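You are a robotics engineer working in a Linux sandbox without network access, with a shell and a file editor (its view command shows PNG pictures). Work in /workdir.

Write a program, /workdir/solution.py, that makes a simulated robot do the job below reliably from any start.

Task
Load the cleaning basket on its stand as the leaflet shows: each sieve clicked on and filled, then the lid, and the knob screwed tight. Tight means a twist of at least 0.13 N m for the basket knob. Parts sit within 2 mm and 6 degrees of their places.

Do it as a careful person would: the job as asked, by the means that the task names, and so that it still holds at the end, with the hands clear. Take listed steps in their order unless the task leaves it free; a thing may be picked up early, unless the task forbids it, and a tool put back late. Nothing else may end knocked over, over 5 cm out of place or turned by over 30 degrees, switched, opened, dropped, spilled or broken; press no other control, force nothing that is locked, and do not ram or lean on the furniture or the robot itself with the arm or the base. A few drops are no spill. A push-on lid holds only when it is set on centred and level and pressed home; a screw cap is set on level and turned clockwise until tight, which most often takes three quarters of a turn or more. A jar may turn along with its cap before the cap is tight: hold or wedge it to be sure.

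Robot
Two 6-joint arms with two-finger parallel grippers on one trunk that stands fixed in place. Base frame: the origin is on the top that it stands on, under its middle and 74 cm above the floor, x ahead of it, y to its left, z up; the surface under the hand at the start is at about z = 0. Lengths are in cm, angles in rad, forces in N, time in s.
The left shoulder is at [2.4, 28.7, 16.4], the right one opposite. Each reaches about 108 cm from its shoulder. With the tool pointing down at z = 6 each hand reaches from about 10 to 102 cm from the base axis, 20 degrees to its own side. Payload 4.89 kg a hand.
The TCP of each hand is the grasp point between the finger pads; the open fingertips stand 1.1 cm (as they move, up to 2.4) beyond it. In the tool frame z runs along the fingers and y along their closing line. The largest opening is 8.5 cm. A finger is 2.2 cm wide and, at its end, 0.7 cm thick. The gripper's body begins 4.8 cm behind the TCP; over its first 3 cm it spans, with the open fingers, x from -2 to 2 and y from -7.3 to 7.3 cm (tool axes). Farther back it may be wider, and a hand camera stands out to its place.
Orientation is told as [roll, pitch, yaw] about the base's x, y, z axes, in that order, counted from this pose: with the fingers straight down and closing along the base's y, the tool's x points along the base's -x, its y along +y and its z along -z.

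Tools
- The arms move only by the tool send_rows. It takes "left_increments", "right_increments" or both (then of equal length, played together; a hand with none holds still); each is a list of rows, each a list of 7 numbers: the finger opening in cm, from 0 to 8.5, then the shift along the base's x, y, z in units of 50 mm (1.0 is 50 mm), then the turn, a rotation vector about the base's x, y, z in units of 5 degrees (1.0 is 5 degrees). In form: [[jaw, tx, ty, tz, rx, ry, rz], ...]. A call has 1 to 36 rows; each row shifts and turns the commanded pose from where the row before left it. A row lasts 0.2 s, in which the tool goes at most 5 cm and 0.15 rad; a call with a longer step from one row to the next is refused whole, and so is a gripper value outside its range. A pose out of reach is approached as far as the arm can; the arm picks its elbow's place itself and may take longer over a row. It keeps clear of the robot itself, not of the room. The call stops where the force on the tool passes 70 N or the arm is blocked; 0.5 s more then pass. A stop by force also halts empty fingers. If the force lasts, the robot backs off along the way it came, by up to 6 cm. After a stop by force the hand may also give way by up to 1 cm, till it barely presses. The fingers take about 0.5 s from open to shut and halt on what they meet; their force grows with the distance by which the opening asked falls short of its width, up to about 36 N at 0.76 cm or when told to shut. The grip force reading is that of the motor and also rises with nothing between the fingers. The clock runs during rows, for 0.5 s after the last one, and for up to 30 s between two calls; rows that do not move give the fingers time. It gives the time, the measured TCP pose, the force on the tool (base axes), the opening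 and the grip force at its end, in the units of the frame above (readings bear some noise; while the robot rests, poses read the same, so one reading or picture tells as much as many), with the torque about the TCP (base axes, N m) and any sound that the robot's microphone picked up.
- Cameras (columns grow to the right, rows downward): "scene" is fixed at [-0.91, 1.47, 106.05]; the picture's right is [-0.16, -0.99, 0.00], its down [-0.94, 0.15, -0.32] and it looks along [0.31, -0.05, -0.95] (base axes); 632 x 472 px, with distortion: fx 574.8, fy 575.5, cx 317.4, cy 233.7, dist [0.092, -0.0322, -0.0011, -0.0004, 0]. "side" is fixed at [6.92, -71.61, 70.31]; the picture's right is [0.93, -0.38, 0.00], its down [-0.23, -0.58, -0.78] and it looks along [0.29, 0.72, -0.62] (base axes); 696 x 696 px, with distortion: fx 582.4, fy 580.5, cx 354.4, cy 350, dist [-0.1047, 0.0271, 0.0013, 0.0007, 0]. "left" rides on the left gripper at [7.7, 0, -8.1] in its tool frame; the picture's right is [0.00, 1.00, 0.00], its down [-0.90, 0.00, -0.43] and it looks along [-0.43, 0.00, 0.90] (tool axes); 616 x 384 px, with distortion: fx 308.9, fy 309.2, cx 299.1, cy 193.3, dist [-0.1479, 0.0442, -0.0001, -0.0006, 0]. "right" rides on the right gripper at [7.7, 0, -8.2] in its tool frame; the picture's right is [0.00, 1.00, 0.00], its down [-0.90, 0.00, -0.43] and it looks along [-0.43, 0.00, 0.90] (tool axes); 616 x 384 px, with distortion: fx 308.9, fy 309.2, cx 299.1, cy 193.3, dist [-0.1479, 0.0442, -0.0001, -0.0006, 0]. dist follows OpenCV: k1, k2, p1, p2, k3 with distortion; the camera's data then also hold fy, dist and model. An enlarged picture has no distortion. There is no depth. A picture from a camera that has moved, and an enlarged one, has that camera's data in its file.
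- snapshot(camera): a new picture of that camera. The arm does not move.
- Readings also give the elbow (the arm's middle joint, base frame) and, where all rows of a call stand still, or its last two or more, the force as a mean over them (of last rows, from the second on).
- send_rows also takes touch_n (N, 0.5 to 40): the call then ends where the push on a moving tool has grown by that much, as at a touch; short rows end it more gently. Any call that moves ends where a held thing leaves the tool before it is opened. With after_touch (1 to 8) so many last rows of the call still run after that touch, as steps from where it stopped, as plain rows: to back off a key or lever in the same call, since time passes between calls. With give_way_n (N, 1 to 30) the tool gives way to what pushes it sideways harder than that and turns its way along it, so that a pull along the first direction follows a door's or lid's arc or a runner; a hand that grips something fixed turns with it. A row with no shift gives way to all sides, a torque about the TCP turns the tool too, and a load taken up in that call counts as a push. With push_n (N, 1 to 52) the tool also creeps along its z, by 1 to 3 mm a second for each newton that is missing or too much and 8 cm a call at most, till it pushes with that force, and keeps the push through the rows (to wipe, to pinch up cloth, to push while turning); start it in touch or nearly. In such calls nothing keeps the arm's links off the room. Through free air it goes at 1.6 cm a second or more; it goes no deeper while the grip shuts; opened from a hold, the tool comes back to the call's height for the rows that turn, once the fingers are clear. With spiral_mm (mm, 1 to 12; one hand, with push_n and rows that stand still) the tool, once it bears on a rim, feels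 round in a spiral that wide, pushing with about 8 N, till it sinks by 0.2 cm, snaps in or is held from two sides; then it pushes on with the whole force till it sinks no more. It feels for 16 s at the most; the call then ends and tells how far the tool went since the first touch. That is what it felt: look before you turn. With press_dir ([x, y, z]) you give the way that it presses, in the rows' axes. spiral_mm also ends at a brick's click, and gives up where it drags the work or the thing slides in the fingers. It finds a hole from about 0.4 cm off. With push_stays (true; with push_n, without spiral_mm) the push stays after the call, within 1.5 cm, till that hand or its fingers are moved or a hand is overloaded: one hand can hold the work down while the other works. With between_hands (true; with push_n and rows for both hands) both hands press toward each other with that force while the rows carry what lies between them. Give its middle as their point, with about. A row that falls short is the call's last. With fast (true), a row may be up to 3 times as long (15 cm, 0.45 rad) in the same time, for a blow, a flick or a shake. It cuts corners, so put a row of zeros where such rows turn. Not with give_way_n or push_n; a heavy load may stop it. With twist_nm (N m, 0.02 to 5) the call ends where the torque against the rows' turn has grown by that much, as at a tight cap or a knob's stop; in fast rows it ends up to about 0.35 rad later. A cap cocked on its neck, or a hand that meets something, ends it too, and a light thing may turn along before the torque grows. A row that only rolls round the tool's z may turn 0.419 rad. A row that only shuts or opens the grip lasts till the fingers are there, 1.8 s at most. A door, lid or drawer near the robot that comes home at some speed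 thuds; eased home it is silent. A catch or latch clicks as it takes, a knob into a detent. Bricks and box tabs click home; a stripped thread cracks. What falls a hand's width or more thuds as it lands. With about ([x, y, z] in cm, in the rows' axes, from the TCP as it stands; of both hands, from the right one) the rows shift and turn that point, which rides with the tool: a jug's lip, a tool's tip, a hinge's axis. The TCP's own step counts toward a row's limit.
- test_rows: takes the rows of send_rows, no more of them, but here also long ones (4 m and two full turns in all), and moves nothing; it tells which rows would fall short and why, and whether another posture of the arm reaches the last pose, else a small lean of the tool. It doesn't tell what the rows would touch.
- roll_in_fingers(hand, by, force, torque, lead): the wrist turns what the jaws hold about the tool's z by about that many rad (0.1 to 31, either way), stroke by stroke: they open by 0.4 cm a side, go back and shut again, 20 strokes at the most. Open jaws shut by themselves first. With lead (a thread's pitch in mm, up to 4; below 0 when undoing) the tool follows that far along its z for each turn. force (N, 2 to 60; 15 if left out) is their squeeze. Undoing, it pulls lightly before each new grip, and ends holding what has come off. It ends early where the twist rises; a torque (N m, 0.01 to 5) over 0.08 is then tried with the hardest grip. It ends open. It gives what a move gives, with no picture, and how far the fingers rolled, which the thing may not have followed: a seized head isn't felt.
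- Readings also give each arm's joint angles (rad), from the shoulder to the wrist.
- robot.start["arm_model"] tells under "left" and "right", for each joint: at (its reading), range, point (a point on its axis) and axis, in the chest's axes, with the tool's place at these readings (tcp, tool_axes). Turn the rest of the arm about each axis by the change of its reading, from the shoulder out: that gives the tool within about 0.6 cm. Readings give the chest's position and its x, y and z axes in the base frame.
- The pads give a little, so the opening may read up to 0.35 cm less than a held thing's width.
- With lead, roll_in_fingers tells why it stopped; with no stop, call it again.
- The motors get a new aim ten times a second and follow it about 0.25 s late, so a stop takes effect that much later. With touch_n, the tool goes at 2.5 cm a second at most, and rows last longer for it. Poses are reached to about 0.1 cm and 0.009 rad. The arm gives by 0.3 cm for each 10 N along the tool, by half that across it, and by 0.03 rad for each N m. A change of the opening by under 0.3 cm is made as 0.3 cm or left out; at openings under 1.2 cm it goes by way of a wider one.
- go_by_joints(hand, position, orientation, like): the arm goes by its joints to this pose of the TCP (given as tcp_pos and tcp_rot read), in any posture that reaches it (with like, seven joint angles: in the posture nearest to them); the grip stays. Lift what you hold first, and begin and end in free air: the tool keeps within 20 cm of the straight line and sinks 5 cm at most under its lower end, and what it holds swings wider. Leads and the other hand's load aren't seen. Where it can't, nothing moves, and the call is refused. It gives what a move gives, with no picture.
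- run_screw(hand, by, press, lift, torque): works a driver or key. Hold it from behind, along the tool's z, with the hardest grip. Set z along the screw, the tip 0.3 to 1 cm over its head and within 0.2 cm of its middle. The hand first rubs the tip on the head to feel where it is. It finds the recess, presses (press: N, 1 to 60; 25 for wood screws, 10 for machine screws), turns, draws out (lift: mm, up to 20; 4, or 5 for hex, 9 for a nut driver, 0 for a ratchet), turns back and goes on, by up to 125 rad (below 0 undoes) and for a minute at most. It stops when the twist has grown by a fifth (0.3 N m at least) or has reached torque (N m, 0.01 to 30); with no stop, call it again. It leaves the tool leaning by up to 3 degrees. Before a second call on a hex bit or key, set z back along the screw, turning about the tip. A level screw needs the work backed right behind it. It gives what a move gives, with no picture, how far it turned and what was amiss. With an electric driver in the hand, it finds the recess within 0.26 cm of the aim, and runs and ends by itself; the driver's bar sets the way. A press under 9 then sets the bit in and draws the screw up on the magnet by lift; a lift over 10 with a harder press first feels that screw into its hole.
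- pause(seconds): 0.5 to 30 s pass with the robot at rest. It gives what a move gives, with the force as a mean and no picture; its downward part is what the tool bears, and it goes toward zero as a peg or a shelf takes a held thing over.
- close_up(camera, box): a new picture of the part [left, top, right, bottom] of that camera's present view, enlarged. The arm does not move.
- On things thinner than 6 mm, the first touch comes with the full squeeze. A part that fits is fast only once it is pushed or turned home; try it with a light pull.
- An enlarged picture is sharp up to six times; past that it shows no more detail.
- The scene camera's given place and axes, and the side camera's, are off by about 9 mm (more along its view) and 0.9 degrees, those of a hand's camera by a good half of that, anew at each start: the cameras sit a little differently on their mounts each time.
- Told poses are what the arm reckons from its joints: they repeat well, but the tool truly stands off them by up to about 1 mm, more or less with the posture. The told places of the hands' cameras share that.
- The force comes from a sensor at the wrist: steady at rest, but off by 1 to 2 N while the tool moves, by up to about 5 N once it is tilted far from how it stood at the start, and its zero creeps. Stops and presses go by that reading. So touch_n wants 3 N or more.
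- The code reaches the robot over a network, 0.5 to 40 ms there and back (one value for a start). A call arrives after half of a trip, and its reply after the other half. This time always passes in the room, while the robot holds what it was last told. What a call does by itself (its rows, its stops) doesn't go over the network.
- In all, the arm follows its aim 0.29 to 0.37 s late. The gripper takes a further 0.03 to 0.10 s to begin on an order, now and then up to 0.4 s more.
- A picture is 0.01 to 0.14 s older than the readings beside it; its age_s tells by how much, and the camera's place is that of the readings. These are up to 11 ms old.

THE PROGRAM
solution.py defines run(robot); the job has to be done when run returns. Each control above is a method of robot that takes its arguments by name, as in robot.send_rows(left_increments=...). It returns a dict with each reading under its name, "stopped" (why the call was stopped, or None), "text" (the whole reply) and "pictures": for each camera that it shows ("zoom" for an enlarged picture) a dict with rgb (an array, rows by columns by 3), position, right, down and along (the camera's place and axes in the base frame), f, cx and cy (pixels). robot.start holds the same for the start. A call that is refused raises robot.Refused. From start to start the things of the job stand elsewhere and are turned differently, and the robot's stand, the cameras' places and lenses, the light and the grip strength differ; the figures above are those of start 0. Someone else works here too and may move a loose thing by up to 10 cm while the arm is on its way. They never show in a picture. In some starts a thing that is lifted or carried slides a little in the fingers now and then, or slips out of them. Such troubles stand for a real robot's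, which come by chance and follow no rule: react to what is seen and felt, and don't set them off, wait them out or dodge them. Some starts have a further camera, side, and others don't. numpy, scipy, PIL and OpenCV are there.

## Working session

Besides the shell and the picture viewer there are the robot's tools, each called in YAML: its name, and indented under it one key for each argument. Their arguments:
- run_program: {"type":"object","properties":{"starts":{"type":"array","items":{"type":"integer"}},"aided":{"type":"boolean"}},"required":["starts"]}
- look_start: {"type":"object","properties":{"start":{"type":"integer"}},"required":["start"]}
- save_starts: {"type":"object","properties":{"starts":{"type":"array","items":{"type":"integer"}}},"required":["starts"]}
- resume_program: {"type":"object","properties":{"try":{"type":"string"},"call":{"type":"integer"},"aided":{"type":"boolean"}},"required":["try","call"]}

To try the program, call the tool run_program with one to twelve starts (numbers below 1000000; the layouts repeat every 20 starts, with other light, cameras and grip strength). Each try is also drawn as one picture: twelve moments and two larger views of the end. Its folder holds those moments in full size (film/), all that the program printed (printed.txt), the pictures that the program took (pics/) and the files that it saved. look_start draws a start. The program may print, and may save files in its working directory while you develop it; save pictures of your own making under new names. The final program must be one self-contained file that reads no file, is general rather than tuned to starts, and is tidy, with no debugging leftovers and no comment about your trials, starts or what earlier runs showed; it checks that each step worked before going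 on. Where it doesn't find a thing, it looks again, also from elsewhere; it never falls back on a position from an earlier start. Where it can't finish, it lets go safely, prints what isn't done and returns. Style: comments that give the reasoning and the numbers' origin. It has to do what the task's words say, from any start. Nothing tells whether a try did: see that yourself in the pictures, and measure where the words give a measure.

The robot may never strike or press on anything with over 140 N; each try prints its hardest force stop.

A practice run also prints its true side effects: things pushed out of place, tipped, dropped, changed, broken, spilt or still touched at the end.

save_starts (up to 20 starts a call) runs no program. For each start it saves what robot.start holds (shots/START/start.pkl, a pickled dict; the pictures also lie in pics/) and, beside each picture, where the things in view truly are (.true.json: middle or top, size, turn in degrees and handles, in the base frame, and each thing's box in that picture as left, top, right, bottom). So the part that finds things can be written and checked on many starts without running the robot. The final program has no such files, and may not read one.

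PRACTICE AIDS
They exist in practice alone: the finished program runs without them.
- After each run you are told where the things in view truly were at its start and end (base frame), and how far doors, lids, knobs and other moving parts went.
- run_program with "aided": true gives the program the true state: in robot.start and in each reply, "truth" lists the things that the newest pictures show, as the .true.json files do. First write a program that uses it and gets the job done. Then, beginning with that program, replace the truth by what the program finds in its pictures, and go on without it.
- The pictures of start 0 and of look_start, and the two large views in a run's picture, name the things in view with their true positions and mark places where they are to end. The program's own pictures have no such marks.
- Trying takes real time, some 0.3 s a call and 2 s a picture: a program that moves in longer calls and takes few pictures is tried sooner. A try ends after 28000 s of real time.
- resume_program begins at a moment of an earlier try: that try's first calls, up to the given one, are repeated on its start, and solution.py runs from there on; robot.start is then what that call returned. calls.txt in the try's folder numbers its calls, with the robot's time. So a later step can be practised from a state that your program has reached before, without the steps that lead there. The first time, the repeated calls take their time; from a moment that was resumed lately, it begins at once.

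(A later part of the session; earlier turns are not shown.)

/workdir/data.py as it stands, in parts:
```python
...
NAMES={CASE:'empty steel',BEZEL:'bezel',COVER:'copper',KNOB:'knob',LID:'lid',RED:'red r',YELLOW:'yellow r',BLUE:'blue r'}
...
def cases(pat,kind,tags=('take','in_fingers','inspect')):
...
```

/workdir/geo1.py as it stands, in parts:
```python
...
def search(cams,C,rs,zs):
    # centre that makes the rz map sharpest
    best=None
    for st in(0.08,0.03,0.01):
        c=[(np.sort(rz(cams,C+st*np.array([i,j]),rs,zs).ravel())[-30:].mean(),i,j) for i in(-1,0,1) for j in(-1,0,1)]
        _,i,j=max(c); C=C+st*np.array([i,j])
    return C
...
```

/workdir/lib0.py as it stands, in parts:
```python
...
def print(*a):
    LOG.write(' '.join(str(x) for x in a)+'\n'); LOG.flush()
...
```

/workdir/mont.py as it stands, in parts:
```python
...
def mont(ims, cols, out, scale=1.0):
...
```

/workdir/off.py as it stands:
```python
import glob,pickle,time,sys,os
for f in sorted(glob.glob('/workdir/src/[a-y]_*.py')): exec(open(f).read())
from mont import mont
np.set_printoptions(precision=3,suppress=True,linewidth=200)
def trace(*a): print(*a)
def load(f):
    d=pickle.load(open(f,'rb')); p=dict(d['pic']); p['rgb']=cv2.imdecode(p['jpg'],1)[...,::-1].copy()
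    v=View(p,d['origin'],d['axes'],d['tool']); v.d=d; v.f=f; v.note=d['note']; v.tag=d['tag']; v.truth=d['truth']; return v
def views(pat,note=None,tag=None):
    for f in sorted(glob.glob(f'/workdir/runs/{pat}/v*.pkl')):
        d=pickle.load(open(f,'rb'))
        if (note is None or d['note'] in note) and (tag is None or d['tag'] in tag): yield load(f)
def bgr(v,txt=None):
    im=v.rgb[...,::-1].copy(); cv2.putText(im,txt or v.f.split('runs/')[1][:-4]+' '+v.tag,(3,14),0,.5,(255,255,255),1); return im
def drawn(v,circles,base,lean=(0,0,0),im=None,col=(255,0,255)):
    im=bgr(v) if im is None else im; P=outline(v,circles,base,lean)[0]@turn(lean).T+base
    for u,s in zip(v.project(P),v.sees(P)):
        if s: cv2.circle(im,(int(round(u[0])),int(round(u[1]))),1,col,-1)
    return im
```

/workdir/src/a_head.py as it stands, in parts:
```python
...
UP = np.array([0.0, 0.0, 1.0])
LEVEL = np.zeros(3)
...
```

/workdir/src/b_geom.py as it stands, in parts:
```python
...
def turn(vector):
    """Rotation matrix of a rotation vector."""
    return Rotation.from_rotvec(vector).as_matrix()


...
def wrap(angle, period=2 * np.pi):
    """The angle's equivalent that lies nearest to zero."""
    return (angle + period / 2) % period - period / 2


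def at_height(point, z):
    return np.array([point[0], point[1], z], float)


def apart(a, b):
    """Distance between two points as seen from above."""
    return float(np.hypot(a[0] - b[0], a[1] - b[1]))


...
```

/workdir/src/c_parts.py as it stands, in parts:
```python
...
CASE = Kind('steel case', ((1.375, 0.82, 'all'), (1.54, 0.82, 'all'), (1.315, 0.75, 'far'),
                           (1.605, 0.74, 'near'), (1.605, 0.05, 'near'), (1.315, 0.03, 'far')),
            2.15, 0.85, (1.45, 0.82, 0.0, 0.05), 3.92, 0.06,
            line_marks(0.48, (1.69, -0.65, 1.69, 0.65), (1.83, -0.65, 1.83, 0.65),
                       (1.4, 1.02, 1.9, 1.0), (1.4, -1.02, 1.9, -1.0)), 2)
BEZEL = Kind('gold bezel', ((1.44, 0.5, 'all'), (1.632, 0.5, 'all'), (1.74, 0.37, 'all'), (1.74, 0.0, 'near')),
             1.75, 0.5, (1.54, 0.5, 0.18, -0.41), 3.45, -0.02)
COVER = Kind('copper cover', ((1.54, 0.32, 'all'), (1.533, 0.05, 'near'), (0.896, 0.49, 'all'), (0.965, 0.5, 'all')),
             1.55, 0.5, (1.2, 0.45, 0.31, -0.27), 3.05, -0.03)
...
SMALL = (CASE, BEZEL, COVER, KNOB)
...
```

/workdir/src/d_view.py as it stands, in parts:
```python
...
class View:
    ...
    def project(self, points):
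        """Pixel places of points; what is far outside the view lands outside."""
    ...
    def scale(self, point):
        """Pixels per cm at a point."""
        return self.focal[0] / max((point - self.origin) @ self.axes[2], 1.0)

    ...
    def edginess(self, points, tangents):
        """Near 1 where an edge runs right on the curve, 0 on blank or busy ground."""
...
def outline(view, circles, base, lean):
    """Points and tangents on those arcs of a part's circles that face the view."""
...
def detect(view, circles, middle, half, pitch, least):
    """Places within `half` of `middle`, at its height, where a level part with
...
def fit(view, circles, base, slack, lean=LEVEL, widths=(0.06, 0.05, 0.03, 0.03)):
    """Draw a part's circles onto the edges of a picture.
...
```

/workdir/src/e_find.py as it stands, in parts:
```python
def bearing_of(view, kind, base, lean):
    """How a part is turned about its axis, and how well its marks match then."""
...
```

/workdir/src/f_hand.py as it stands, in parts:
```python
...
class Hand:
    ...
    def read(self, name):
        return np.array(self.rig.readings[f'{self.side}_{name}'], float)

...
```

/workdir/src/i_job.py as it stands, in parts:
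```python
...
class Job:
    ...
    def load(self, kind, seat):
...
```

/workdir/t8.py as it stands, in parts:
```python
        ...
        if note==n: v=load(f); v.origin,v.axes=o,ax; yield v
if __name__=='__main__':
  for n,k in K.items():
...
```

View /workdir/v/a.png

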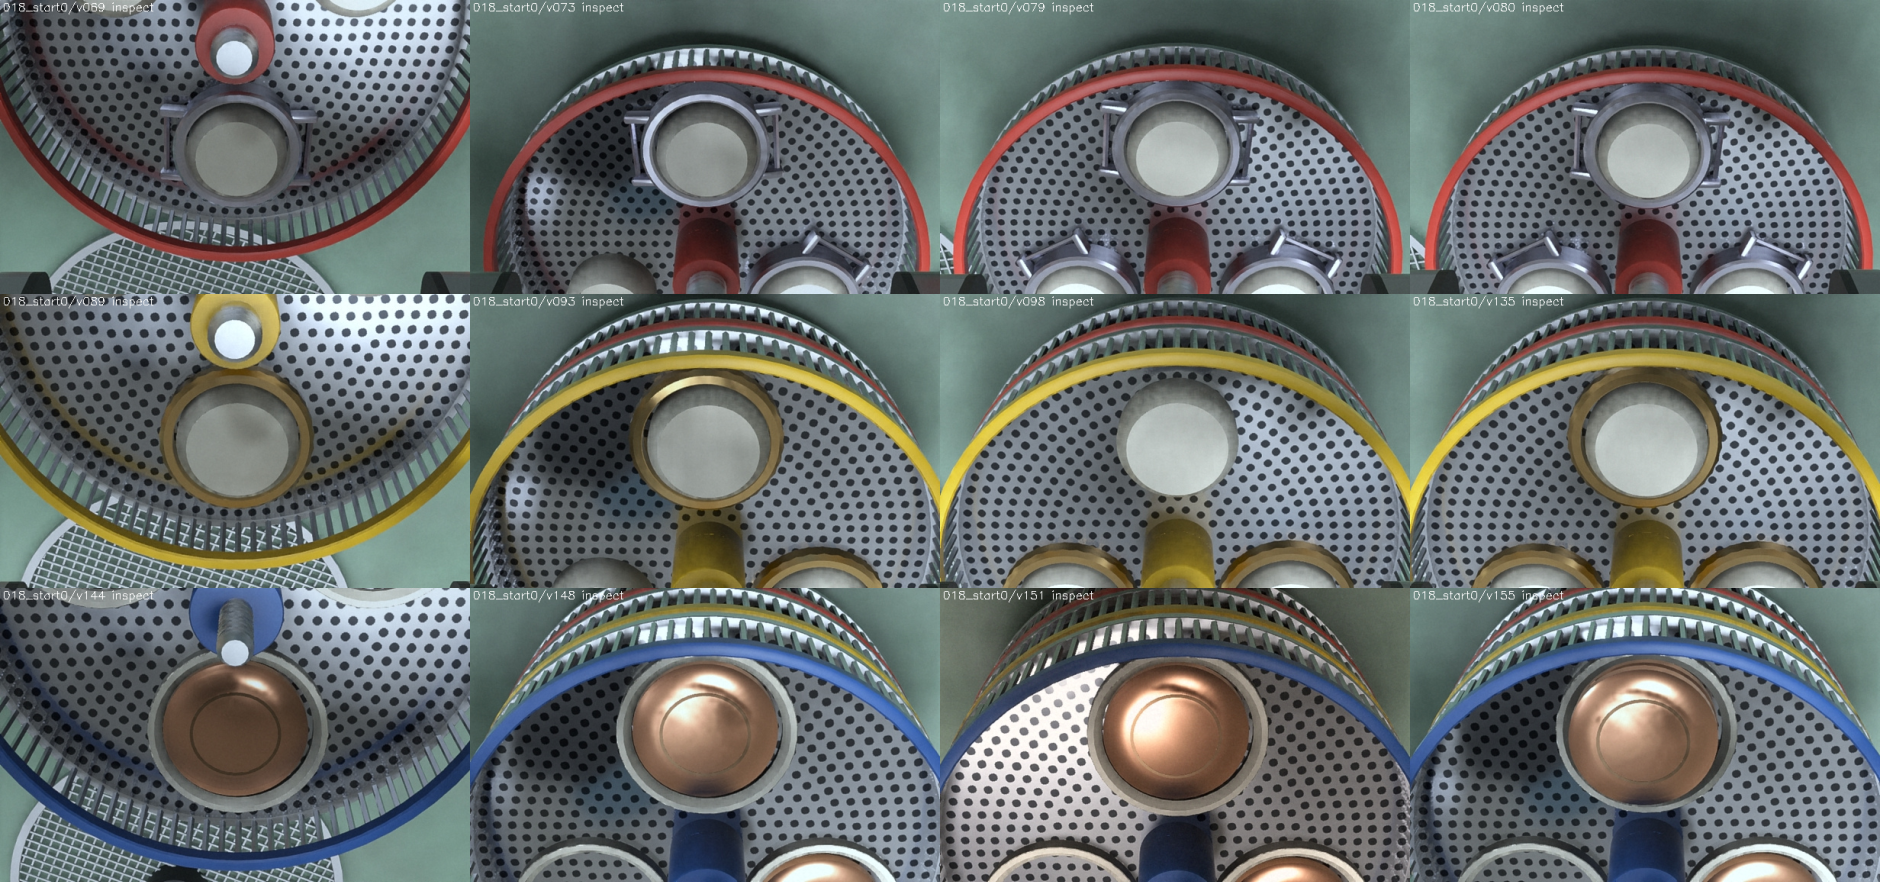

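View /workdir/start0/pics/000_scene.png

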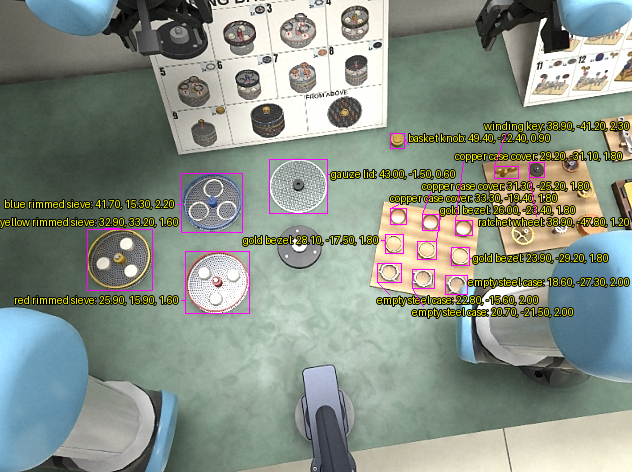

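```bash
cd /workdir && cat > t13.py <<'E'
from data import *
import copy
def redness(v):
    w=copy.copy(v); rgb=cv2.GaussianBlur(v.rgb.astype(np.float32),(0,0),0.9)+8
    w.img=np.repeat((60*np.clip(np.log(rgb[...,0]/rgb[...,2]),0.1,0.6))[...,None],3,2); return w
ims=[]
rng=np.random.default_rng(0)
for v in cases('018_*',COVER,('inspect',)):
    t=v.true; w=redness(v); C=((1.54,0.32,'all'),)
    g=t.base+rng.uniform(-.08,.08,3)*[1,1,0]
    b,l,m=fit(w,C,g,(1,1,.02,.005,.005),widths=(.12,.06,.03,.03)); b2,l2,m2=fit(w,C,g,(1,1,1,.005,.005),widths=(.12,.06,.03,.03))
    b3,l3,m3=fit(v,COVER.circles,g,(1,1,.02,.005,.005))
    print(v.f[-20:],t.base,b-t.base,round(m,2),b2-t.base,round(m2,2),b3-t.base,round(m3,2))
    im=np.uint8(np.clip(w.img*6,0,255)); im=drawn(v,C,b,im=im); ims.append(cv2.resize(im,None,fx=.6,fy=.6))
mont(ims[:12],4,'v/a.png')
E
python t13.py; python - <<'E'
import pickle
d=pickle.load(open('/workdir/runs/018_start0/v148.pkl','rb'));print(d['truth'][:6])
E
```

```text
/018_start0/v144.pkl [33.6   0.1   7.15] [-0.03  0.02  0.  ] 0.71 [-0.043  0.02   0.025] 0.72 [ 0.013 -0.017 -0.   ] 0.4
/018_start0/v148.pkl [28.8   2.6   7.15] [-0.03   0.034  0.   ] 0.71 [-0.038  0.047  0.034] 0.7 [-0.07   0.053  0.   ] 0.33
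/018_start0/v149.pkl [28.8   2.6   7.15] [-0.019  0.045  0.   ] 0.71 [-0.025  0.062  0.052] 0.72 [-0.011  0.054 -0.   ] 0.73
/018_start0/v151.pkl [28.8   2.6   7.15] [-0.014  0.006  0.   ] 0.63 [-0.047  0.057  0.161] 0.79 [0.069 0.048 0.   ] 0.45
/018_start0/v155.pkl [28.8   2.6   7.15] [ 0.116 -0.116  0.   ] 0.39 [-0.05   0.019  0.407] 0.65 [ 0.046 -0.094  0.   ] 0.46
/018_start0/v156.pkl [28.8   2.6   7.15] [-0.043  0.077 -0.   ] 0.37 [-0.064  0.098  0.15 ] 0.45 [-0.02   0.045  0.   ] 0.38
/018_start0/v159.pkl [28.8   2.6   7.15] [0.003 0.01  0.   ] 0.28 [-0.045  0.044  0.181] 0.25 [-0.031 -0.028  0.   ] 0.29
/018_start0/v160.pkl [28.8   2.6   7.15] [-0.04   0.074  0.   ] 0.37 [-0.085  0.119  0.214] 0.4 [-0.065  0.027  0.   ] 0.32
/018_start0/v161.pkl [28.8   2.6   7.15] [ 0.042 -0.026  0.   ] 0.26 [ 0.011 -0.015  0.14 ] 0.31 [ 0.034 -0.009  0.   ] 0.29
/018_start0/v162.pkl [28.8   2.6   7.15] [ 0.038  0.015 -0.   ] 0.27 [0.025 0.037 0.084] 0.29 [0.064 0.006 0.   ] 0.28
/018_start2/v152.pkl [33.6   0.1   7.15] [-0.096  0.072  0.   ] 0.69 [-0.129  0.07   0.061] 0.75 [-0.018  0.017 -0.   ] 0.3
/018_start2/v156.pkl [28.9   2.7   7.15] [-0.07   0.001  0.   ] 0.6 [-0.139  0.059  0.173] 0.71 [-0.019 -0.    -0.   ] 0.43
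/018_start2/v160.pkl [29.   -2.8   7.15] [0.013 0.08  0.   ] 0.67 [-0.022  0.035  0.1  ] 0.73 [-0.009  0.057 -0.   ] 0.76
/018_start2/v161.pkl [29.   -2.8   7.15] [-0.006  0.073  0.   ] 0.67 [-0.094 -0.093  0.324] 0.54 [-0.025  0.052 -0.   ] 0.79
/018_start2/v162.pkl [29.   -2.8   7.15] [0.01  0.005 0.   ] 0.44 [-0.015 -0.032  0.116] 0.5 [ 0.031 -0.012  0.   ] 0.44
/018_start2/v163.pkl [29.   -2.8   7.15] [ 0.027 -0.003 -0.   ] 0.44 [-0.026 -0.108  0.343] 0.48 [ 0.052 -0.01   0.   ] 0.44
/018_start2/v164.pkl [29.   -2.8   7.15] [-0.018  0.022  0.   ] 0.46 [-0.076 -0.046  0.268] 0.5 [-0.049  0.055  0.   ] 0.41
/018_start2/v165.pkl [29.   -2.8   7.15] [-0.005  0.022  0.   ] 0.46 [-0.062 -0.05   0.257] 0.48 [-0.032  0.061  0.   ] 0.44
/018_start2/v166.pkl [29.   -2.8   7.15] [0.016 0.03  0.   ] 0.49 [0.004 0.008 0.067] 0.5 [-0.017 -0.04  -0.   ] 0.33
/018_start2/v167.pkl [29.   -2.8   7.15] [0.016 0.013 0.   ] 0.47 [-0.02  -0.048  0.19 ] 0.48 [ 0.042 -0.004  0.   ] 0.46
/018_start3/v120.pkl [28.5  -4.8   7.15] [ 0.001 -0.07  -0.   ] 0.64 [-0.104 -0.039  0.235] 0.57 [ 0.028 -0.065 -0.   ] 0.89
/018_start3/v124.pkl [23.8  -2.4   7.15] [-0.016 -0.039  0.   ] 0.48 [-0.063  0.021  0.196] 0.76 [-0.018 -0.025 -0.   ] 0.77
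/018_start3/v125.pkl [23.8  -2.4   7.15] [-0.051  0.07   0.   ] 0.5 [-0.065  0.109  0.13 ] 0.53 [-0.052  0.078  0.   ] 0.36
/018_start3/v131.pkl [24.1  -7.8   7.15] [ 0.031 -0.04   0.   ] 0.74 [ 0.011 -0.064  0.069] 0.7 [-0.036  0.016  0.   ] 0.42
/018_start3/v132.pkl [24.1  -7.8   7.15] [ 0.025 -0.036  0.   ] 0.73 [ 0.011 -0.054  0.051] 0.71 [0.004 0.035 0.   ] 0.43
/018_start3/v134.pkl [24.1  -7.8   7.15] [ 0.024 -0.051  0.   ] 0.74 [ 0.014 -0.063  0.035] 0.71 [-0.006  0.009  0.   ] 0.43
/018_start3/v136.pkl [24.1  -7.8   7.15] [ 0.032 -0.024  0.   ] 0.72 [ 0.014 -0.047  0.06 ] 0.7 [ 0.023 -0.028 -0.   ] 0.73
/018_start3/v138.pkl [24.1  -7.8   7.15] [ 0.003 -0.04   0.   ] 0.71 [-0.008 -0.054  0.04 ] 0.69 [-0.003 -0.041 -0.   ] 0.72
/018_start3/v140.pkl [24.1  -7.8   7.15] [ 0.015 -0.049  0.   ] 0.74 [ 0.009 -0.056  0.017] 0.72 [-0.019  0.014  0.   ] 0.43
/018_start3/v142.pkl [24.1  -7.8   7.15] [ 0.029 -0.048  0.   ] 0.73 [ 0.017 -0.063  0.043] 0.73 [ 0.022 -0.052 -0.   ] 0.74
/018_start4/v113.pkl [33.5   0.1   7.15] [0.072 0.02  0.   ] 0.59 [-0.031  0.013  0.183] 0.73 [0.074 0.065 0.   ] 0.44
/018_start4/v117.pkl [28.8   2.6   7.15] [0.004 0.074 0.   ] 0.3 [-0.15   0.226  0.509] 0.81 [ 0.045  0.063 -0.   ] 0.42
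/018_start4/v121.pkl [29.   -2.8   7.15] [ 0.059 -0.001  0.   ] 0.62 [ 0.025 -0.057  0.118] 0.65 [-0.033  0.051  0.   ] 0.38
/018_start4/v122.pkl [29.   -2.8   7.15] [0.037 0.007 0.   ] 0.64 [ 0.01  -0.039  0.099] 0.68 [0.054 0.007 0.   ] 0.47
/018_start4/v124.pkl [29.   -2.8   7.15] [0.052 0.001 0.   ] 0.63 [ 0.025 -0.044  0.096] 0.67 [0.047 0.03  0.   ] 0.54
/018_start4/v126.pkl [29.   -2.8   7.15] [0.041 0.01  0.   ] 0.62 [ 0.001 -0.05   0.126] 0.63 [ 0.01  -0.032  0.   ] 0.7
/018_start4/v128.pkl [29.   -2.8   7.15] [ 0.048 -0.008  0.   ] 0.59 [-0.018 -0.105  0.179] 0.55 [-0.044  0.035  0.   ] 0.38
/018_start4/v130.pkl [29.   -2.8   7.15] [ 0.027 -0.039  0.   ] 0.47 [-0.049 -0.134  0.223] 0.62 [-0.041  0.028  0.   ] 0.38
/018_start4/v132.pkl [29.   -2.8   7.15] [ 0.063 -0.018  0.   ] 0.63 [ 0.04  -0.062  0.089] 0.66 [0.054 0.01  0.   ] 0.54
/018_start4/v134.pkl [29.   -2.8   7.15] [ 0.02  -0.012  0.   ] 0.61 [-0.012 -0.068  0.116] 0.64 [-0.048  0.019  0.   ] 0.43
[{'name': 'empty steel case', 'centre': [33.6, 0.1, 2.9], 'size': [3.9, 3.1, 0.8], 'yaw': -92.0, 'tilt': 0, 'foot_top_z': [2.5, 3.3]}, {'name': 'empty steel case', 'centre': [28.8, 2.7, 2.9], 'size': [3.9, 3.1, 0.8], 'yaw': -145.0, 'tilt': 0, 'foot_top_z': [2.5, 3.3]}, {'name': 'empty steel case', 'centre': [29.0, -2.8, 2.9], 'size': [3.9, 3.1, 0.8], 'yaw': -34.0, 'tilt': 0, 'foot_top_z': [2.5, 3.3]}, {'name': 'gold bezel', 'centre': [33.6, 0.1, 5.0], 'size': [3.5, 3.4, 0.5], 'yaw': -128.0, 'tilt': 0, 'foot_top_z': [4.8, 5.3]}, {'name': 'gold bezel', 'centre': [28.8, 2.6, 5.0], 'size': [3.5, 3.4, 0.5], 'yaw': -163.0, 'tilt': 0, 'foot_top_z': [4.8, 5.3]}, {'name': 'gold bezel', 'centre': [29.1, -2.7, 5.0], 'size': [3.5, 3.4, 0.5], 'yaw': -68.0, 'tilt': 0, 'foot_top_z': [4.8, 5.3]}]
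```

View /workdir/v/a.png

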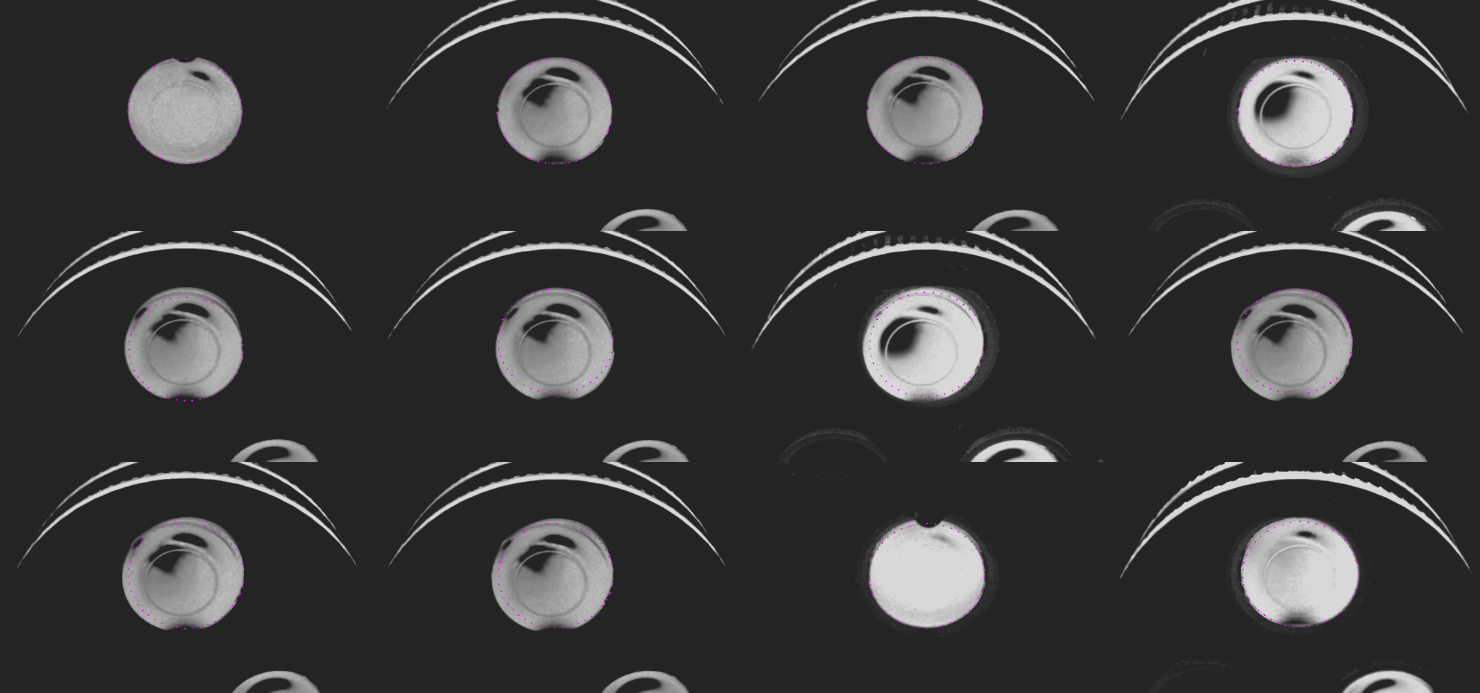

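```bash
cd /workdir && cat > t14.py <<'E'
from data import *
ims=[]
for f in ['018_start4/v117','018_start3/v124','018_start2/v156']:
    v=load('runs/'+f+'.pkl'); print([t for t in v.truth if 'copper' in t['name']])
    c=v.size/2; ims.append(bgr(v)[60:330,170:450]); 
n=0
for v in cases('018_*',CASE,('inspect','in_fingers')):
    t=v.true
    if n%5==0:
        k=3; im=cv2.resize(bgr(v),None,fx=k,fy=k,interpolation=cv2.INTER_CUBIC)
        b,l,m=fit(v,CASE.circles,t.base,(1,1,.02,.005,.005))
        for h in (0,np.pi):
            P=CASE.marks[0]@turn((t.bearing+h)*UP).T+b
            for u in v.project(P): cv2.circle(im,(int(round((u[0]+.5)*k)),int(round((u[1]+.5)*k))),1,(255,0,255),-1)
        c=((v.project(b+.4*UP)+.5)*k).astype(int); r=int(2.3*v.scale(b)*k)
        im=im[max(c[1]-r,0):c[1]+r,max(c[0]-r,0):c[0]+r]; ims.append(cv2.resize(im,(460,460))); print(v.f,np.degrees(wrap(bearing_of(v,CASE,b,l)[0]-t.bearing,np.pi)))
    n+=1
ims=[cv2.resize(i,(460,460)) for i in ims]
mont(ims[:8],4,'v/a.png')
E
python t14.py
```

```text
[{'name': 'copper case cover', 'centre': [33.5, 0.1, 7.4], 'size': [3.1, 3.1, 0.5], 'yaw': -114.0, 'tilt': 0, 'foot_top_z': [7.1, 7.6]}, {'name': 'copper case cover', 'centre': [28.8, 2.6, 7.4], 'size': [3.1, 3.1, 0.5], 'yaw': -149.0, 'tilt': 0, 'foot_top_z': [7.1, 7.6]}, {'name': 'copper case cover', 'centre': [40.3, -29.6, 1.8], 'size': [3.1, 3.1, 0.5], 'yaw': -67.0, 'tilt': 0, 'foot_top_z': [1.6, 2.1]}]
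[{'name': 'copper case cover', 'centre': [28.5, -4.8, 7.4], 'size': [3.1, 3.1, 0.5], 'yaw': -98.0, 'tilt': 0, 'foot_top_z': [7.1, 7.6]}, {'name': 'copper case cover', 'centre': [23.8, -2.4, 7.4], 'size': [3.1, 3.1, 0.5], 'yaw': -135.0, 'tilt': 0, 'foot_top_z': [7.1, 7.6]}, {'name': 'copper case cover', 'centre': [34.6, -30.4, 1.8], 'size': [3.1, 3.1, 0.5], 'yaw': -51.0, 'tilt': 0, 'foot_top_z': [1.6, 2.1]}]
[{'name': 'copper case cover', 'centre': [33.6, 0.1, 7.4], 'size': [3.1, 3.1, 0.5], 'yaw': -99.0, 'tilt': 0, 'foot_top_z': [7.1, 7.6]}, {'name': 'copper case cover', 'centre': [28.9, 2.7, 7.4], 'size': [3.1, 3.1, 0.5], 'yaw': -135.0, 'tilt': 0, 'foot_top_z': [7.1, 7.6]}, {'name': 'copper case cover', 'centre': [43.1, -25.9, 1.8], 'size': [3.1, 3.1, 0.5], 'yaw': -52.0, 'tilt': 0, 'foot_top_z': [1.6, 2.1]}]
/workdir/runs/018_start0/v068.pkl 2.4999999999999973
/workdir/runs/018_start0/v079.pkl 1.5000000000000084
/workdir/runs/018_start2/v078.pkl 0.4999999999999689
/workdir/runs/018_start2/v085.pkl 1.0000000000000395
/workdir/runs/018_start3/v078.pkl -0.9999999999999887
/workdir/runs/018_start3/v091.pkl 0.0
/workdir/runs/018_start4/v083.pkl 0.5000000000000198
```

View /workdir/v/a.png

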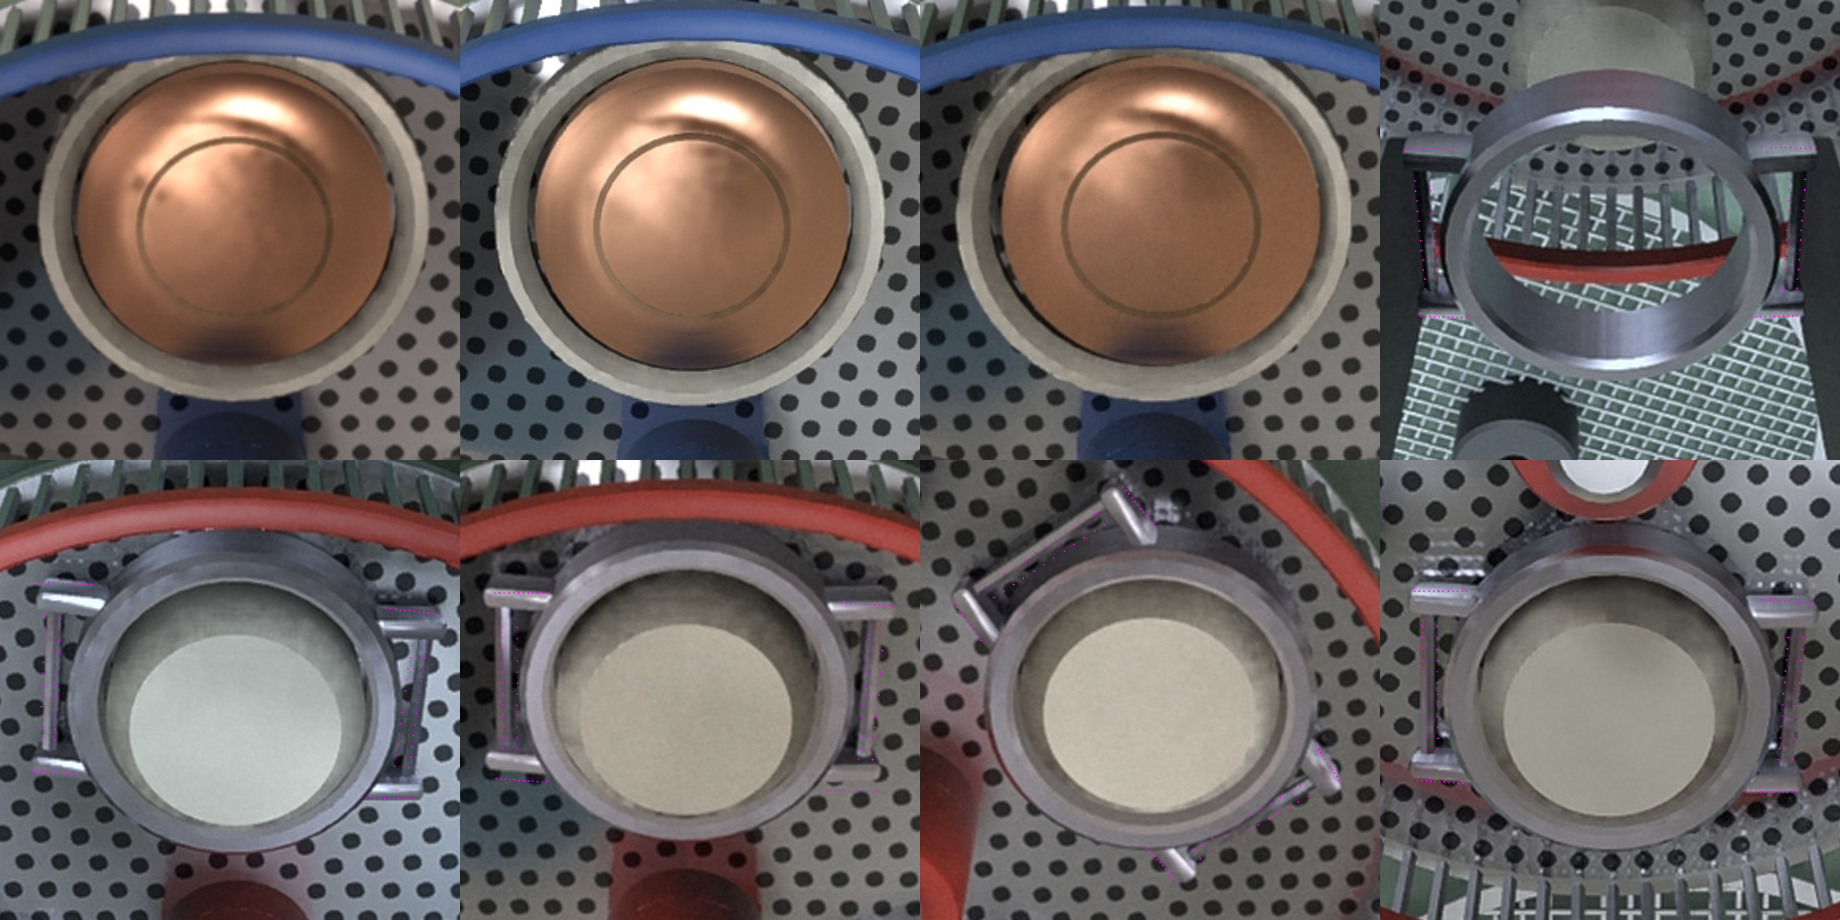

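```bash
cd /workdir && cat > t15.py <<'E'
from data import *
rng=np.random.default_rng(0)
def fine(v,kind,near,half,zs,pitch):
    sight=near+kind.height/2*UP-v.origin
    pl=[f for rise in zs for f in detect(v,kind.circles,near+sight*rise/sight[2],half,pitch,0.02)[:1]]
    pl.sort(key=lambda f:-f[0]); s,p=pl[0]
    return (s,p)+fit(v,kind.circles,p,(1,1,1,.1,.1),widths=(.025,.02,.02))
for kind in (COVER,CASE,BEZEL):
  for pitch in (.05,.025):
    E=[];t0=time.time()
    for v in cases('018_*',kind,('inspect',)):
        t=v.true
        if sum(NAMES[kind] in q['name'] and apart(q['centre'],t.base)<1 for q in v.truth)>1: continue
        g=t.base+rng.uniform(-.08,.08,3)*[1,1,0]
        s,p,b,l,m=fine(v,kind,g,.5,np.arange(-.2,.61,.1),pitch)
        E.append([s,apart(p,t.base),p[2]-t.base[2],m,apart(b,t.base),b[2]-t.base[2],np.linalg.norm(l)])
    E=np.array(E); print(kind.name,pitch,len(E),(time.time()-t0)/len(E)); print('   min',E.min(0),'\n   med',np.median(E,0),'\n   max',E.max(0))
E
python t15.py
```

```text
copper cover 0.05 34 0.21123102132011862
   min [ 0.433  0.065 -0.2    0.4    0.027 -0.084  0.002] 
   med [0.459 0.29  0.6   0.566 0.276 0.542 0.006] 
   max [0.505 0.388 0.6   0.886 0.411 0.688 0.01 ]
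copper cover 0.025 34 0.38744738522697897
   min [ 0.481  0.006 -0.1    0.606  0.008 -0.085  0.002] 
   med [ 0.551  0.057  0.     0.761  0.052 -0.04   0.007] 
   max [0.62  0.315 0.6   0.887 0.329 0.629 0.016]
steel case 0.05 21 0.3246001061939058
   min [ 0.319  0.037 -0.2    0.337  0.024 -0.238  0.001] 
   med [ 0.367  0.133 -0.2    0.517  0.083 -0.067  0.005] 
   max [0.476 0.448 0.    0.697 0.466 0.019 0.014]
steel case 0.025 21 0.677951074781872
   min [ 0.344  0.001 -0.1    0.445  0.012 -0.02   0.002] 
   med [0.407 0.074 0.    0.562 0.055 0.013 0.004] 
   max [0.569 0.152 0.1   0.693 0.112 0.096 0.009]
gold bezel 0.05 12 0.28406872351964313
   min [ 0.398  0.021 -0.2    0.567  0.024 -0.158  0.002] 
   med [ 0.462  0.07  -0.1    0.685  0.074  0.015  0.003] 
   max [0.513 0.113 0.    0.768 0.112 0.061 0.016]
gold bezel 0.025 12 0.5692114233970642
   min [ 0.479  0.021  0.     0.643  0.025 -0.005  0.002] 
   med [0.525 0.055 0.    0.701 0.06  0.026 0.003] 
   max [0.56  0.112 0.1   0.758 0.116 0.079 0.008]
```

```bash
cd /workdir && cat > t16.py <<'E'
from data import *
import re
def spots(pat):
    for d in sorted(glob.glob('runs/'+pat)):
        L=open(d+'/log.txt').read().split('\n')
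        for a,b in zip(L,L[1:]):
            m=re.search(r'view (\d+) (survey|take)',a); n=re.search(r'recognise \[([^\]]*)\] (\[.*\)\]) \[([^\]]*)\]',b)
            if m and n: yield f'{d}/v{int(m[1]):03d}.pkl',m[2],np.array(n[1].split(),float),eval(n[2].replace('np.float64','')),np.array(n[3].split(),float)
if __name__=='__main__':
    rows=[];ims=[]
    for f,tag,near,sc,base in spots('018_*'):
        if len(sc)!=4 or not sc[0][0].startswith('steel'): continue
        tr=pickle.load(open(f,'rb'))['truth']
        k=max(range(4),key=lambda i:sc[i][1]-.25*sc[i][2]); kind=SMALL[k]
        T=[t for t in tr if 'centre' in t and apart(t['centre'],base)<.5 and NAMES[kind] in t['name']]
        ok=bool(T); rows.append((ok,k,sc[k][1],sc[k][2],base[2],tag=='take'))
        if not ok and sc[k][1]>.42:
            print(f,tag,kind.name,sc,base)
            v=load(f); ims.append(cv2.resize(drawn(v,kind.circles,base),(300,300)))
    R=np.array(rows)
    for k in range(4):
        for tk in (0,1):
            s=R[(R[:,0]==1)&(R[:,1]==k)&(R[:,5]==tk)]
            if len(s): print(SMALL[k].name,tk,len(s),np.percentile(s[:,2],[0,5,50]),np.percentile(s[:,3],[50,95,100]))
    mont(ims[:24],6,'v/a.png')
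E
python t16.py | cut -c1-200
```

```text
runs/018_start0/v105.pkl survey steel case [('steel ', 0.46, 0.2), ('gold b', 0.43, 0.13), ('copper', 0.3, 0.43), ('basket', 0.29, 0.7)] [35.125  1.523  2.031]
runs/018_start0/v107.pkl survey steel case [('steel ', 0.72, 0.23), ('gold b', 0.61, 0.27), ('copper', 0.24, 0.26), ('basket', 0.35, 0.55)] [ 25.814 -23.273   1.348]
runs/018_start0/v110.pkl survey steel case [('steel ', 0.52, 0.27), ('gold b', 0.5, 0.25), ('copper', 0.29, 0.31), ('basket', 0.33, 0.53)] [ 22.69  -15.688   0.878]
runs/018_start0/v111.pkl survey steel case [('steel ', 0.7, 0.19), ('gold b', 0.59, 0.32), ('copper', 0.25, 0.32), ('basket', 0.44, 0.59)] [ 23.768 -29.042   1.316]
runs/018_start0/v114.pkl survey steel case [('steel ', 0.51, 0.23), ('gold b', 0.49, 0.28), ('copper', 0.23, 0.25), ('basket', 0.33, 0.52)] [ 20.699 -21.374   0.529]
runs/018_start0/v115.pkl survey steel case [('steel ', 0.7, 0.23), ('gold b', 0.56, 0.27), ('copper', 0.2, 0.27), ('basket', 0.33, 0.52)] [ 27.868 -17.521   1.349]
runs/018_start0/v122.pkl survey steel case [('steel ', 0.55, 0.24), ('gold b', 0.52, 0.25), ('copper', 0.32, 0.27), ('basket', 0.41, 0.52)] [ 18.6   -27.266   0.511]
runs/018_start0/v157.pkl take copper cover [('steel ', 0.51, 0.3), ('gold b', 0.51, 0.31), ('copper', 0.48, 0.04), ('basket', 0.47, 0.46)] [28.919  2.112  8.203]
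runs/018_start2/v089.pkl survey steel case [('steel ', 0.46, 0.38), ('gold b', 0.39, 0.15), ('copper', 0.3, 0.14), ('basket', 0.33, 0.42)] [ 29.699 -15.22    1.643]
runs/018_start2/v094.pkl survey gold bezel [('steel ', 0.48, 0.36), ('gold b', 0.45, 0.15), ('copper', 0.29, 0.13), ('basket', 0.3, 0.42)] [ 30.733 -21.195   1.933]
runs/018_start2/v101.pkl survey gold bezel [('steel ', 0.5, 0.36), ('gold b', 0.51, 0.13), ('copper', 0.33, 0.15), ('basket', 0.36, 0.4)] [ 31.782 -27.295   1.495]
steel case 0 13 [0.32  0.614 0.84 ] [0.05  0.156 0.27 ]
steel case 1 28 [0.55  0.567 0.645] [0.07 0.17 0.17]
gold bezel 0 13 [0.77  0.776 0.87 ] [0.06  0.426 0.48 ]
gold bezel 1 14 [0.78  0.787 0.83 ] [0.055 0.113 0.12 ]
copper cover 0 12 [0.79  0.834 0.935] [0.045 0.12  0.12 ]
copper cover 1 12 [0.82  0.859 0.92 ] [0.05  0.095 0.1  ]
basket knob 0 4 [0.84  0.845 0.89 ] [0.175 0.392 0.41 ]
basket knob 1 2 [0.77  0.772 0.79 ] [0.14  0.158 0.16 ]
```

View /workdir/v/a.png

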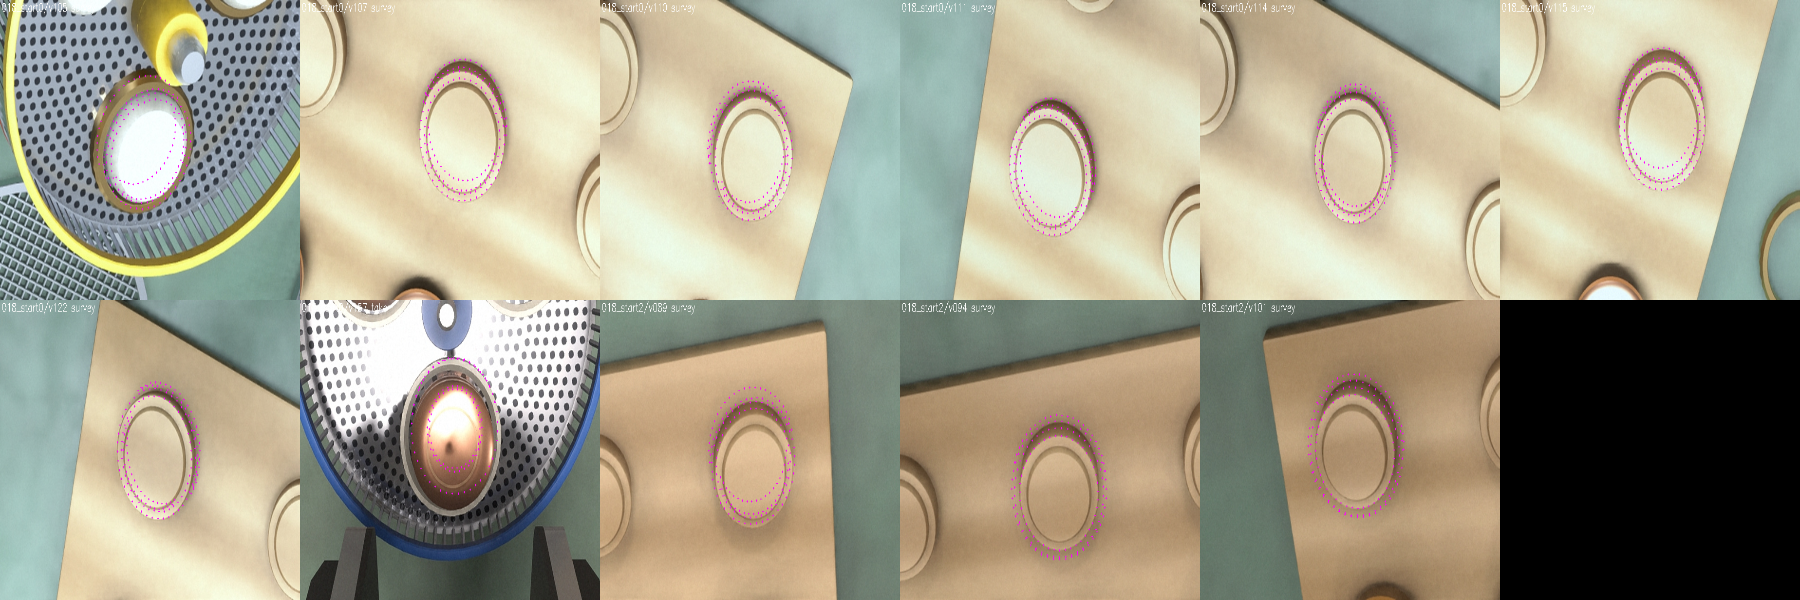

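```bash
cd /workdir && cat > t17.py <<'E'
from t16 import *
# radial/height edge scan of empty posts
for run in ['018_start0','018_start2']:
    first=[t for v in list(views(run,tag=('survey',)))[:60] for t in v.truth if 'centre' in t and abs(t['centre'][2]-1.9)<.15 and any(k in t['name'] for k in('steel','bezel','copper'))]
    P={(t['name'],tuple(t['centre'][:2])) for t in first}
    for f,tag,near,sc,base in spots(run):
        if tag!='survey': continue
        c=[p for p in P if apart(p[1],base)<1]
        if not c: continue
        v=load(f)
        if any('centre' in t and apart(t['centre'],c[0][1])<1 for t in v.truth): continue
        kind=[k for k in SMALL if NAMES[k] in c[0][0]][0]; b=at_height(c[0][1],1.6)
        rs={CASE:1.14,BEZEL:1.26,COVER:1.2}[kind]
        p=detect(v,((rs,.23,'all'),),b,.4,.025,0)[0][1]
        out=[]
        for h,side in((.23,'all'),(0,'all'),(0,'near'),(-.75,'near')):
            R=np.arange(.9,1.9,.01); s=[]
            for r in R:
                pts,tg=outline(v,((r,h,side),),p,LEVEL); s.append(v.edginess((pts+p)[None],tg[None]).mean())
            s=np.array(s); k=[i for i in range(1,len(s)-1) if s[i]>s[i-1] and s[i]>=s[i+1] and s[i]>.4]; out.append((h,side,[(round(R[i],2),round(s[i],2)) for i in k]))
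        print(f[-18:],kind.name,(p-b)[:2],str(out).replace('np.float64','').replace('np.float32',''))
E
python t17.py
```

```text
18_start0/v110.pkl steel case [0. 0.] [(0.23, 'all', [((1.14), (0.99)), ((1.2), (0.58)), ((1.5), (0.43))]), (0, 'all', [((1.1), (0.43)), ((1.15), (0.4)), ((1.21), (0.74)), ((1.46), (0.98))]), (0, 'near', [((1.1), (0.85)), ((1.15), (0.43)), ((1.22), (0.99)), ((1.46), (0.99)), ((1.57), (0.54)), ((1.65), (0.72)), ((1.67), (0.72)), ((1.73), (0.55))]), (-0.75, 'near', [((0.93), (0.45)), ((0.98), (0.4)), ((1.06), (0.62)), ((1.31), (0.51)), ((1.42), (0.55)), ((1.49), (0.96)), ((1.58), (0.72))])]
18_start0/v111.pkl gold bezel [0.   0.05] [(0.23, 'all', [((1.25), (0.91)), ((1.34), (0.68)), ((1.6), (0.48))]), (0, 'all', [((1.33), (0.7)), ((1.41), (0.41)), ((1.57), (0.84)), ((1.64), (0.51))]), (0, 'near', [((1.18), (0.67)), ((1.24), (0.53)), ((1.32), (0.99)), ((1.56), (0.99)), ((1.65), (0.52)), ((1.71), (0.45)), ((1.79), (0.68))]), (-0.75, 'near', [((1.08), (0.57)), ((1.33), (0.47)), ((1.42), (0.5)), ((1.46), (0.51)), ((1.59), (0.96)), ((1.68), (0.71)), ((1.78), (0.46))])]
18_start0/v114.pkl steel case [0.025 0.05 ] [(0.23, 'all', [((1.14), (0.99)), ((1.21), (0.63)), ((1.42), (0.44)), ((1.48), (0.67)), ((1.63), (0.43))]), (0, 'all', [((1.12), (0.45)), ((1.17), (0.47)), ((1.23), (0.83)), ((1.46), (0.98)), ((1.52), (0.49)), ((1.6), (0.47)), ((1.68), (0.42))]), (0, 'near', [((1.11), (0.92)), ((1.22), (0.99)), ((1.46), (0.99)), ((1.6), (0.63)), ((1.69), (0.72))]), (-0.75, 'near', [((0.99), (0.5)), ((1.1), (0.65)), ((1.36), (0.58)), ((1.42), (0.51)), ((1.5), (0.94)), ((1.6), (0.72))])]
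18_start0/v115.pkl gold bezel [-0.025  0.   ] [(0.23, 'all', [((1.26), (0.99)), ((1.33), (0.61)), ((1.62), (0.4))]), (0, 'all', [((1.33), (0.83)), ((1.57), (0.92))]), (0, 'near', [((1.19), (0.73)), ((1.25), (0.44)), ((1.33), (0.96)), ((1.57), (0.99)), ((1.71), (0.5)), ((1.74), (0.49)), ((1.83), (0.65))]), (-0.75, 'near', [((0.93), (0.4)), ((1.09), (0.53)), ((1.33), (0.49)), ((1.47), (0.49)), ((1.5), (0.51)), ((1.6), (0.99)), ((1.69), (0.72)), ((1.78), (0.4))])]
18_start0/v122.pkl steel case [0.05  0.025] [(0.23, 'all', [((1.14), (0.99)), ((1.21), (0.61)), ((1.43), (0.44)), ((1.49), (0.55)), ((1.66), (0.42))]), (0, 'all', [((1.21), (0.74)), ((1.46), (0.97)), ((1.53), (0.43)), ((1.62), (0.48))]), (0, 'near', [((1.1), (0.84)), ((1.22), (0.99)), ((1.3), (0.43)), ((1.46), (0.99)), ((1.54), (0.47)), ((1.62), (0.74)), ((1.71), (0.46)), ((1.76), (0.48))]), (-0.75, 'near', [((0.95), (0.46)), ((1.07), (0.64)), ((1.33), (0.54)), ((1.42), (0.48)), ((1.5), (0.94)), ((1.59), (0.78))])]
18_start0/v124.pkl steel case [0.05  0.025] [(0.23, 'all', [((1.14), (0.98)), ((1.21), (0.58)), ((1.24), (0.45)), ((1.41), (0.42)), ((1.49), (0.5))]), (0, 'all', [((1.11), (0.42)), ((1.23), (0.71)), ((1.46), (0.96)), ((1.53), (0.43)), ((1.64), (0.46))]), (0, 'near', [((1.11), (0.9)), ((1.22), (0.99)), ((1.47), (0.97)), ((1.55), (0.41)), ((1.63), (0.73)), ((1.72), (0.51)), ((1.76), (0.43))]), (-0.75, 'near', [((0.96), (0.47)), ((1.08), (0.68)), ((1.34), (0.55)), ((1.42), (0.48)), ((1.5), (0.92)), ((1.6), (0.74))])]
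18_start2/v089.pkl steel case [-0.05  0.1 ] [(0.23, 'all', [((1.14), (0.96)), ((1.21), (0.71)), ((1.29), (0.48))]), (0, 'all', [((1.13), (0.45)), ((1.21), (0.69)), ((1.46), (0.84))]), (0, 'near', [((1.05), (0.64)), ((1.13), (0.63)), ((1.21), (0.93)), ((1.46), (0.98)), ((1.56), (0.53)), ((1.66), (0.47)), ((1.76), (0.57))]), (-0.75, 'near', [((1.16), (0.45)), ((1.35), (0.57)), ((1.49), (0.96)), ((1.58), (0.54)), ((1.62), (0.43))])]
18_start2/v094.pkl steel case [-0.125  0.075] [(0.23, 'all', [((1.13), (0.9)), ((1.21), (0.74)), ((1.28), (0.44)), ((1.4), (0.42)), ((1.51), (0.52))]), (0, 'all', [((1.12), (0.41)), ((1.21), (0.61)), ((1.45), (0.66)), ((1.51), (0.43))]), (0, 'near', [((1.04), (0.64)), ((1.11), (0.65)), ((1.2), (0.94)), ((1.45), (0.95)), ((1.53), (0.58)), ((1.61), (0.55)), ((1.65), (0.49)), ((1.76), (0.5))]), (-0.75, 'near', [((1.14), (0.45)), ((1.23), (0.42)), ((1.25), (0.46)), ((1.33), (0.63)), ((1.39), (0.58)), ((1.48), (0.95)), ((1.58), (0.59)), ((1.64), (0.46))])]
18_start2/v101.pkl steel case [-0.05  0.15] [(0.23, 'all', [((1.14), (0.95)), ((1.21), (0.58)), ((1.29), (0.45)), ((1.38), (0.41))]), (0, 'all', [((1.21), (0.7)), ((1.46), (0.9)), ((1.58), (0.41))]), (0, 'near', [((1.04), (0.65)), ((1.11), (0.54)), ((1.21), (0.96)), ((1.46), (0.98)), ((1.56), (0.58)), ((1.59), (0.57)), ((1.62), (0.6)), ((1.66), (0.6)), ((1.73), (0.44)), ((1.82), (0.52))]), (-0.75, 'near', [((1.12), (0.46)), ((1.3), (0.56)), ((1.36), (0.64)), ((1.49), (0.97)), ((1.59), (0.54))])]
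18_start2/v107.pkl steel case [-0.05  0.15] [(0.23, 'all', [((1.13), (0.96)), ((1.21), (0.55)), ((1.29), (0.44))]), (0, 'all', [((1.22), (0.76)), ((1.31), (0.44)), ((1.46), (0.94)), ((1.58), (0.41))]), (0, 'near', [((1.04), (0.62)), ((1.11), (0.53)), ((1.13), (0.53)), ((1.21), (0.99)), ((1.31), (0.4)), ((1.46), (0.99)), ((1.56), (0.58)), ((1.63), (0.62)), ((1.66), (0.61)), ((1.74), (0.44)), ((1.82), (0.54))]), (-0.75, 'near', [((1.12), (0.41)), ((1.23), (0.42)), ((1.3), (0.55)), ((1.32), (0.56)), ((1.36), (0.62)), ((1.39), (0.55)), ((1.5), (0.96)), ((1.59), (0.55))])]
```

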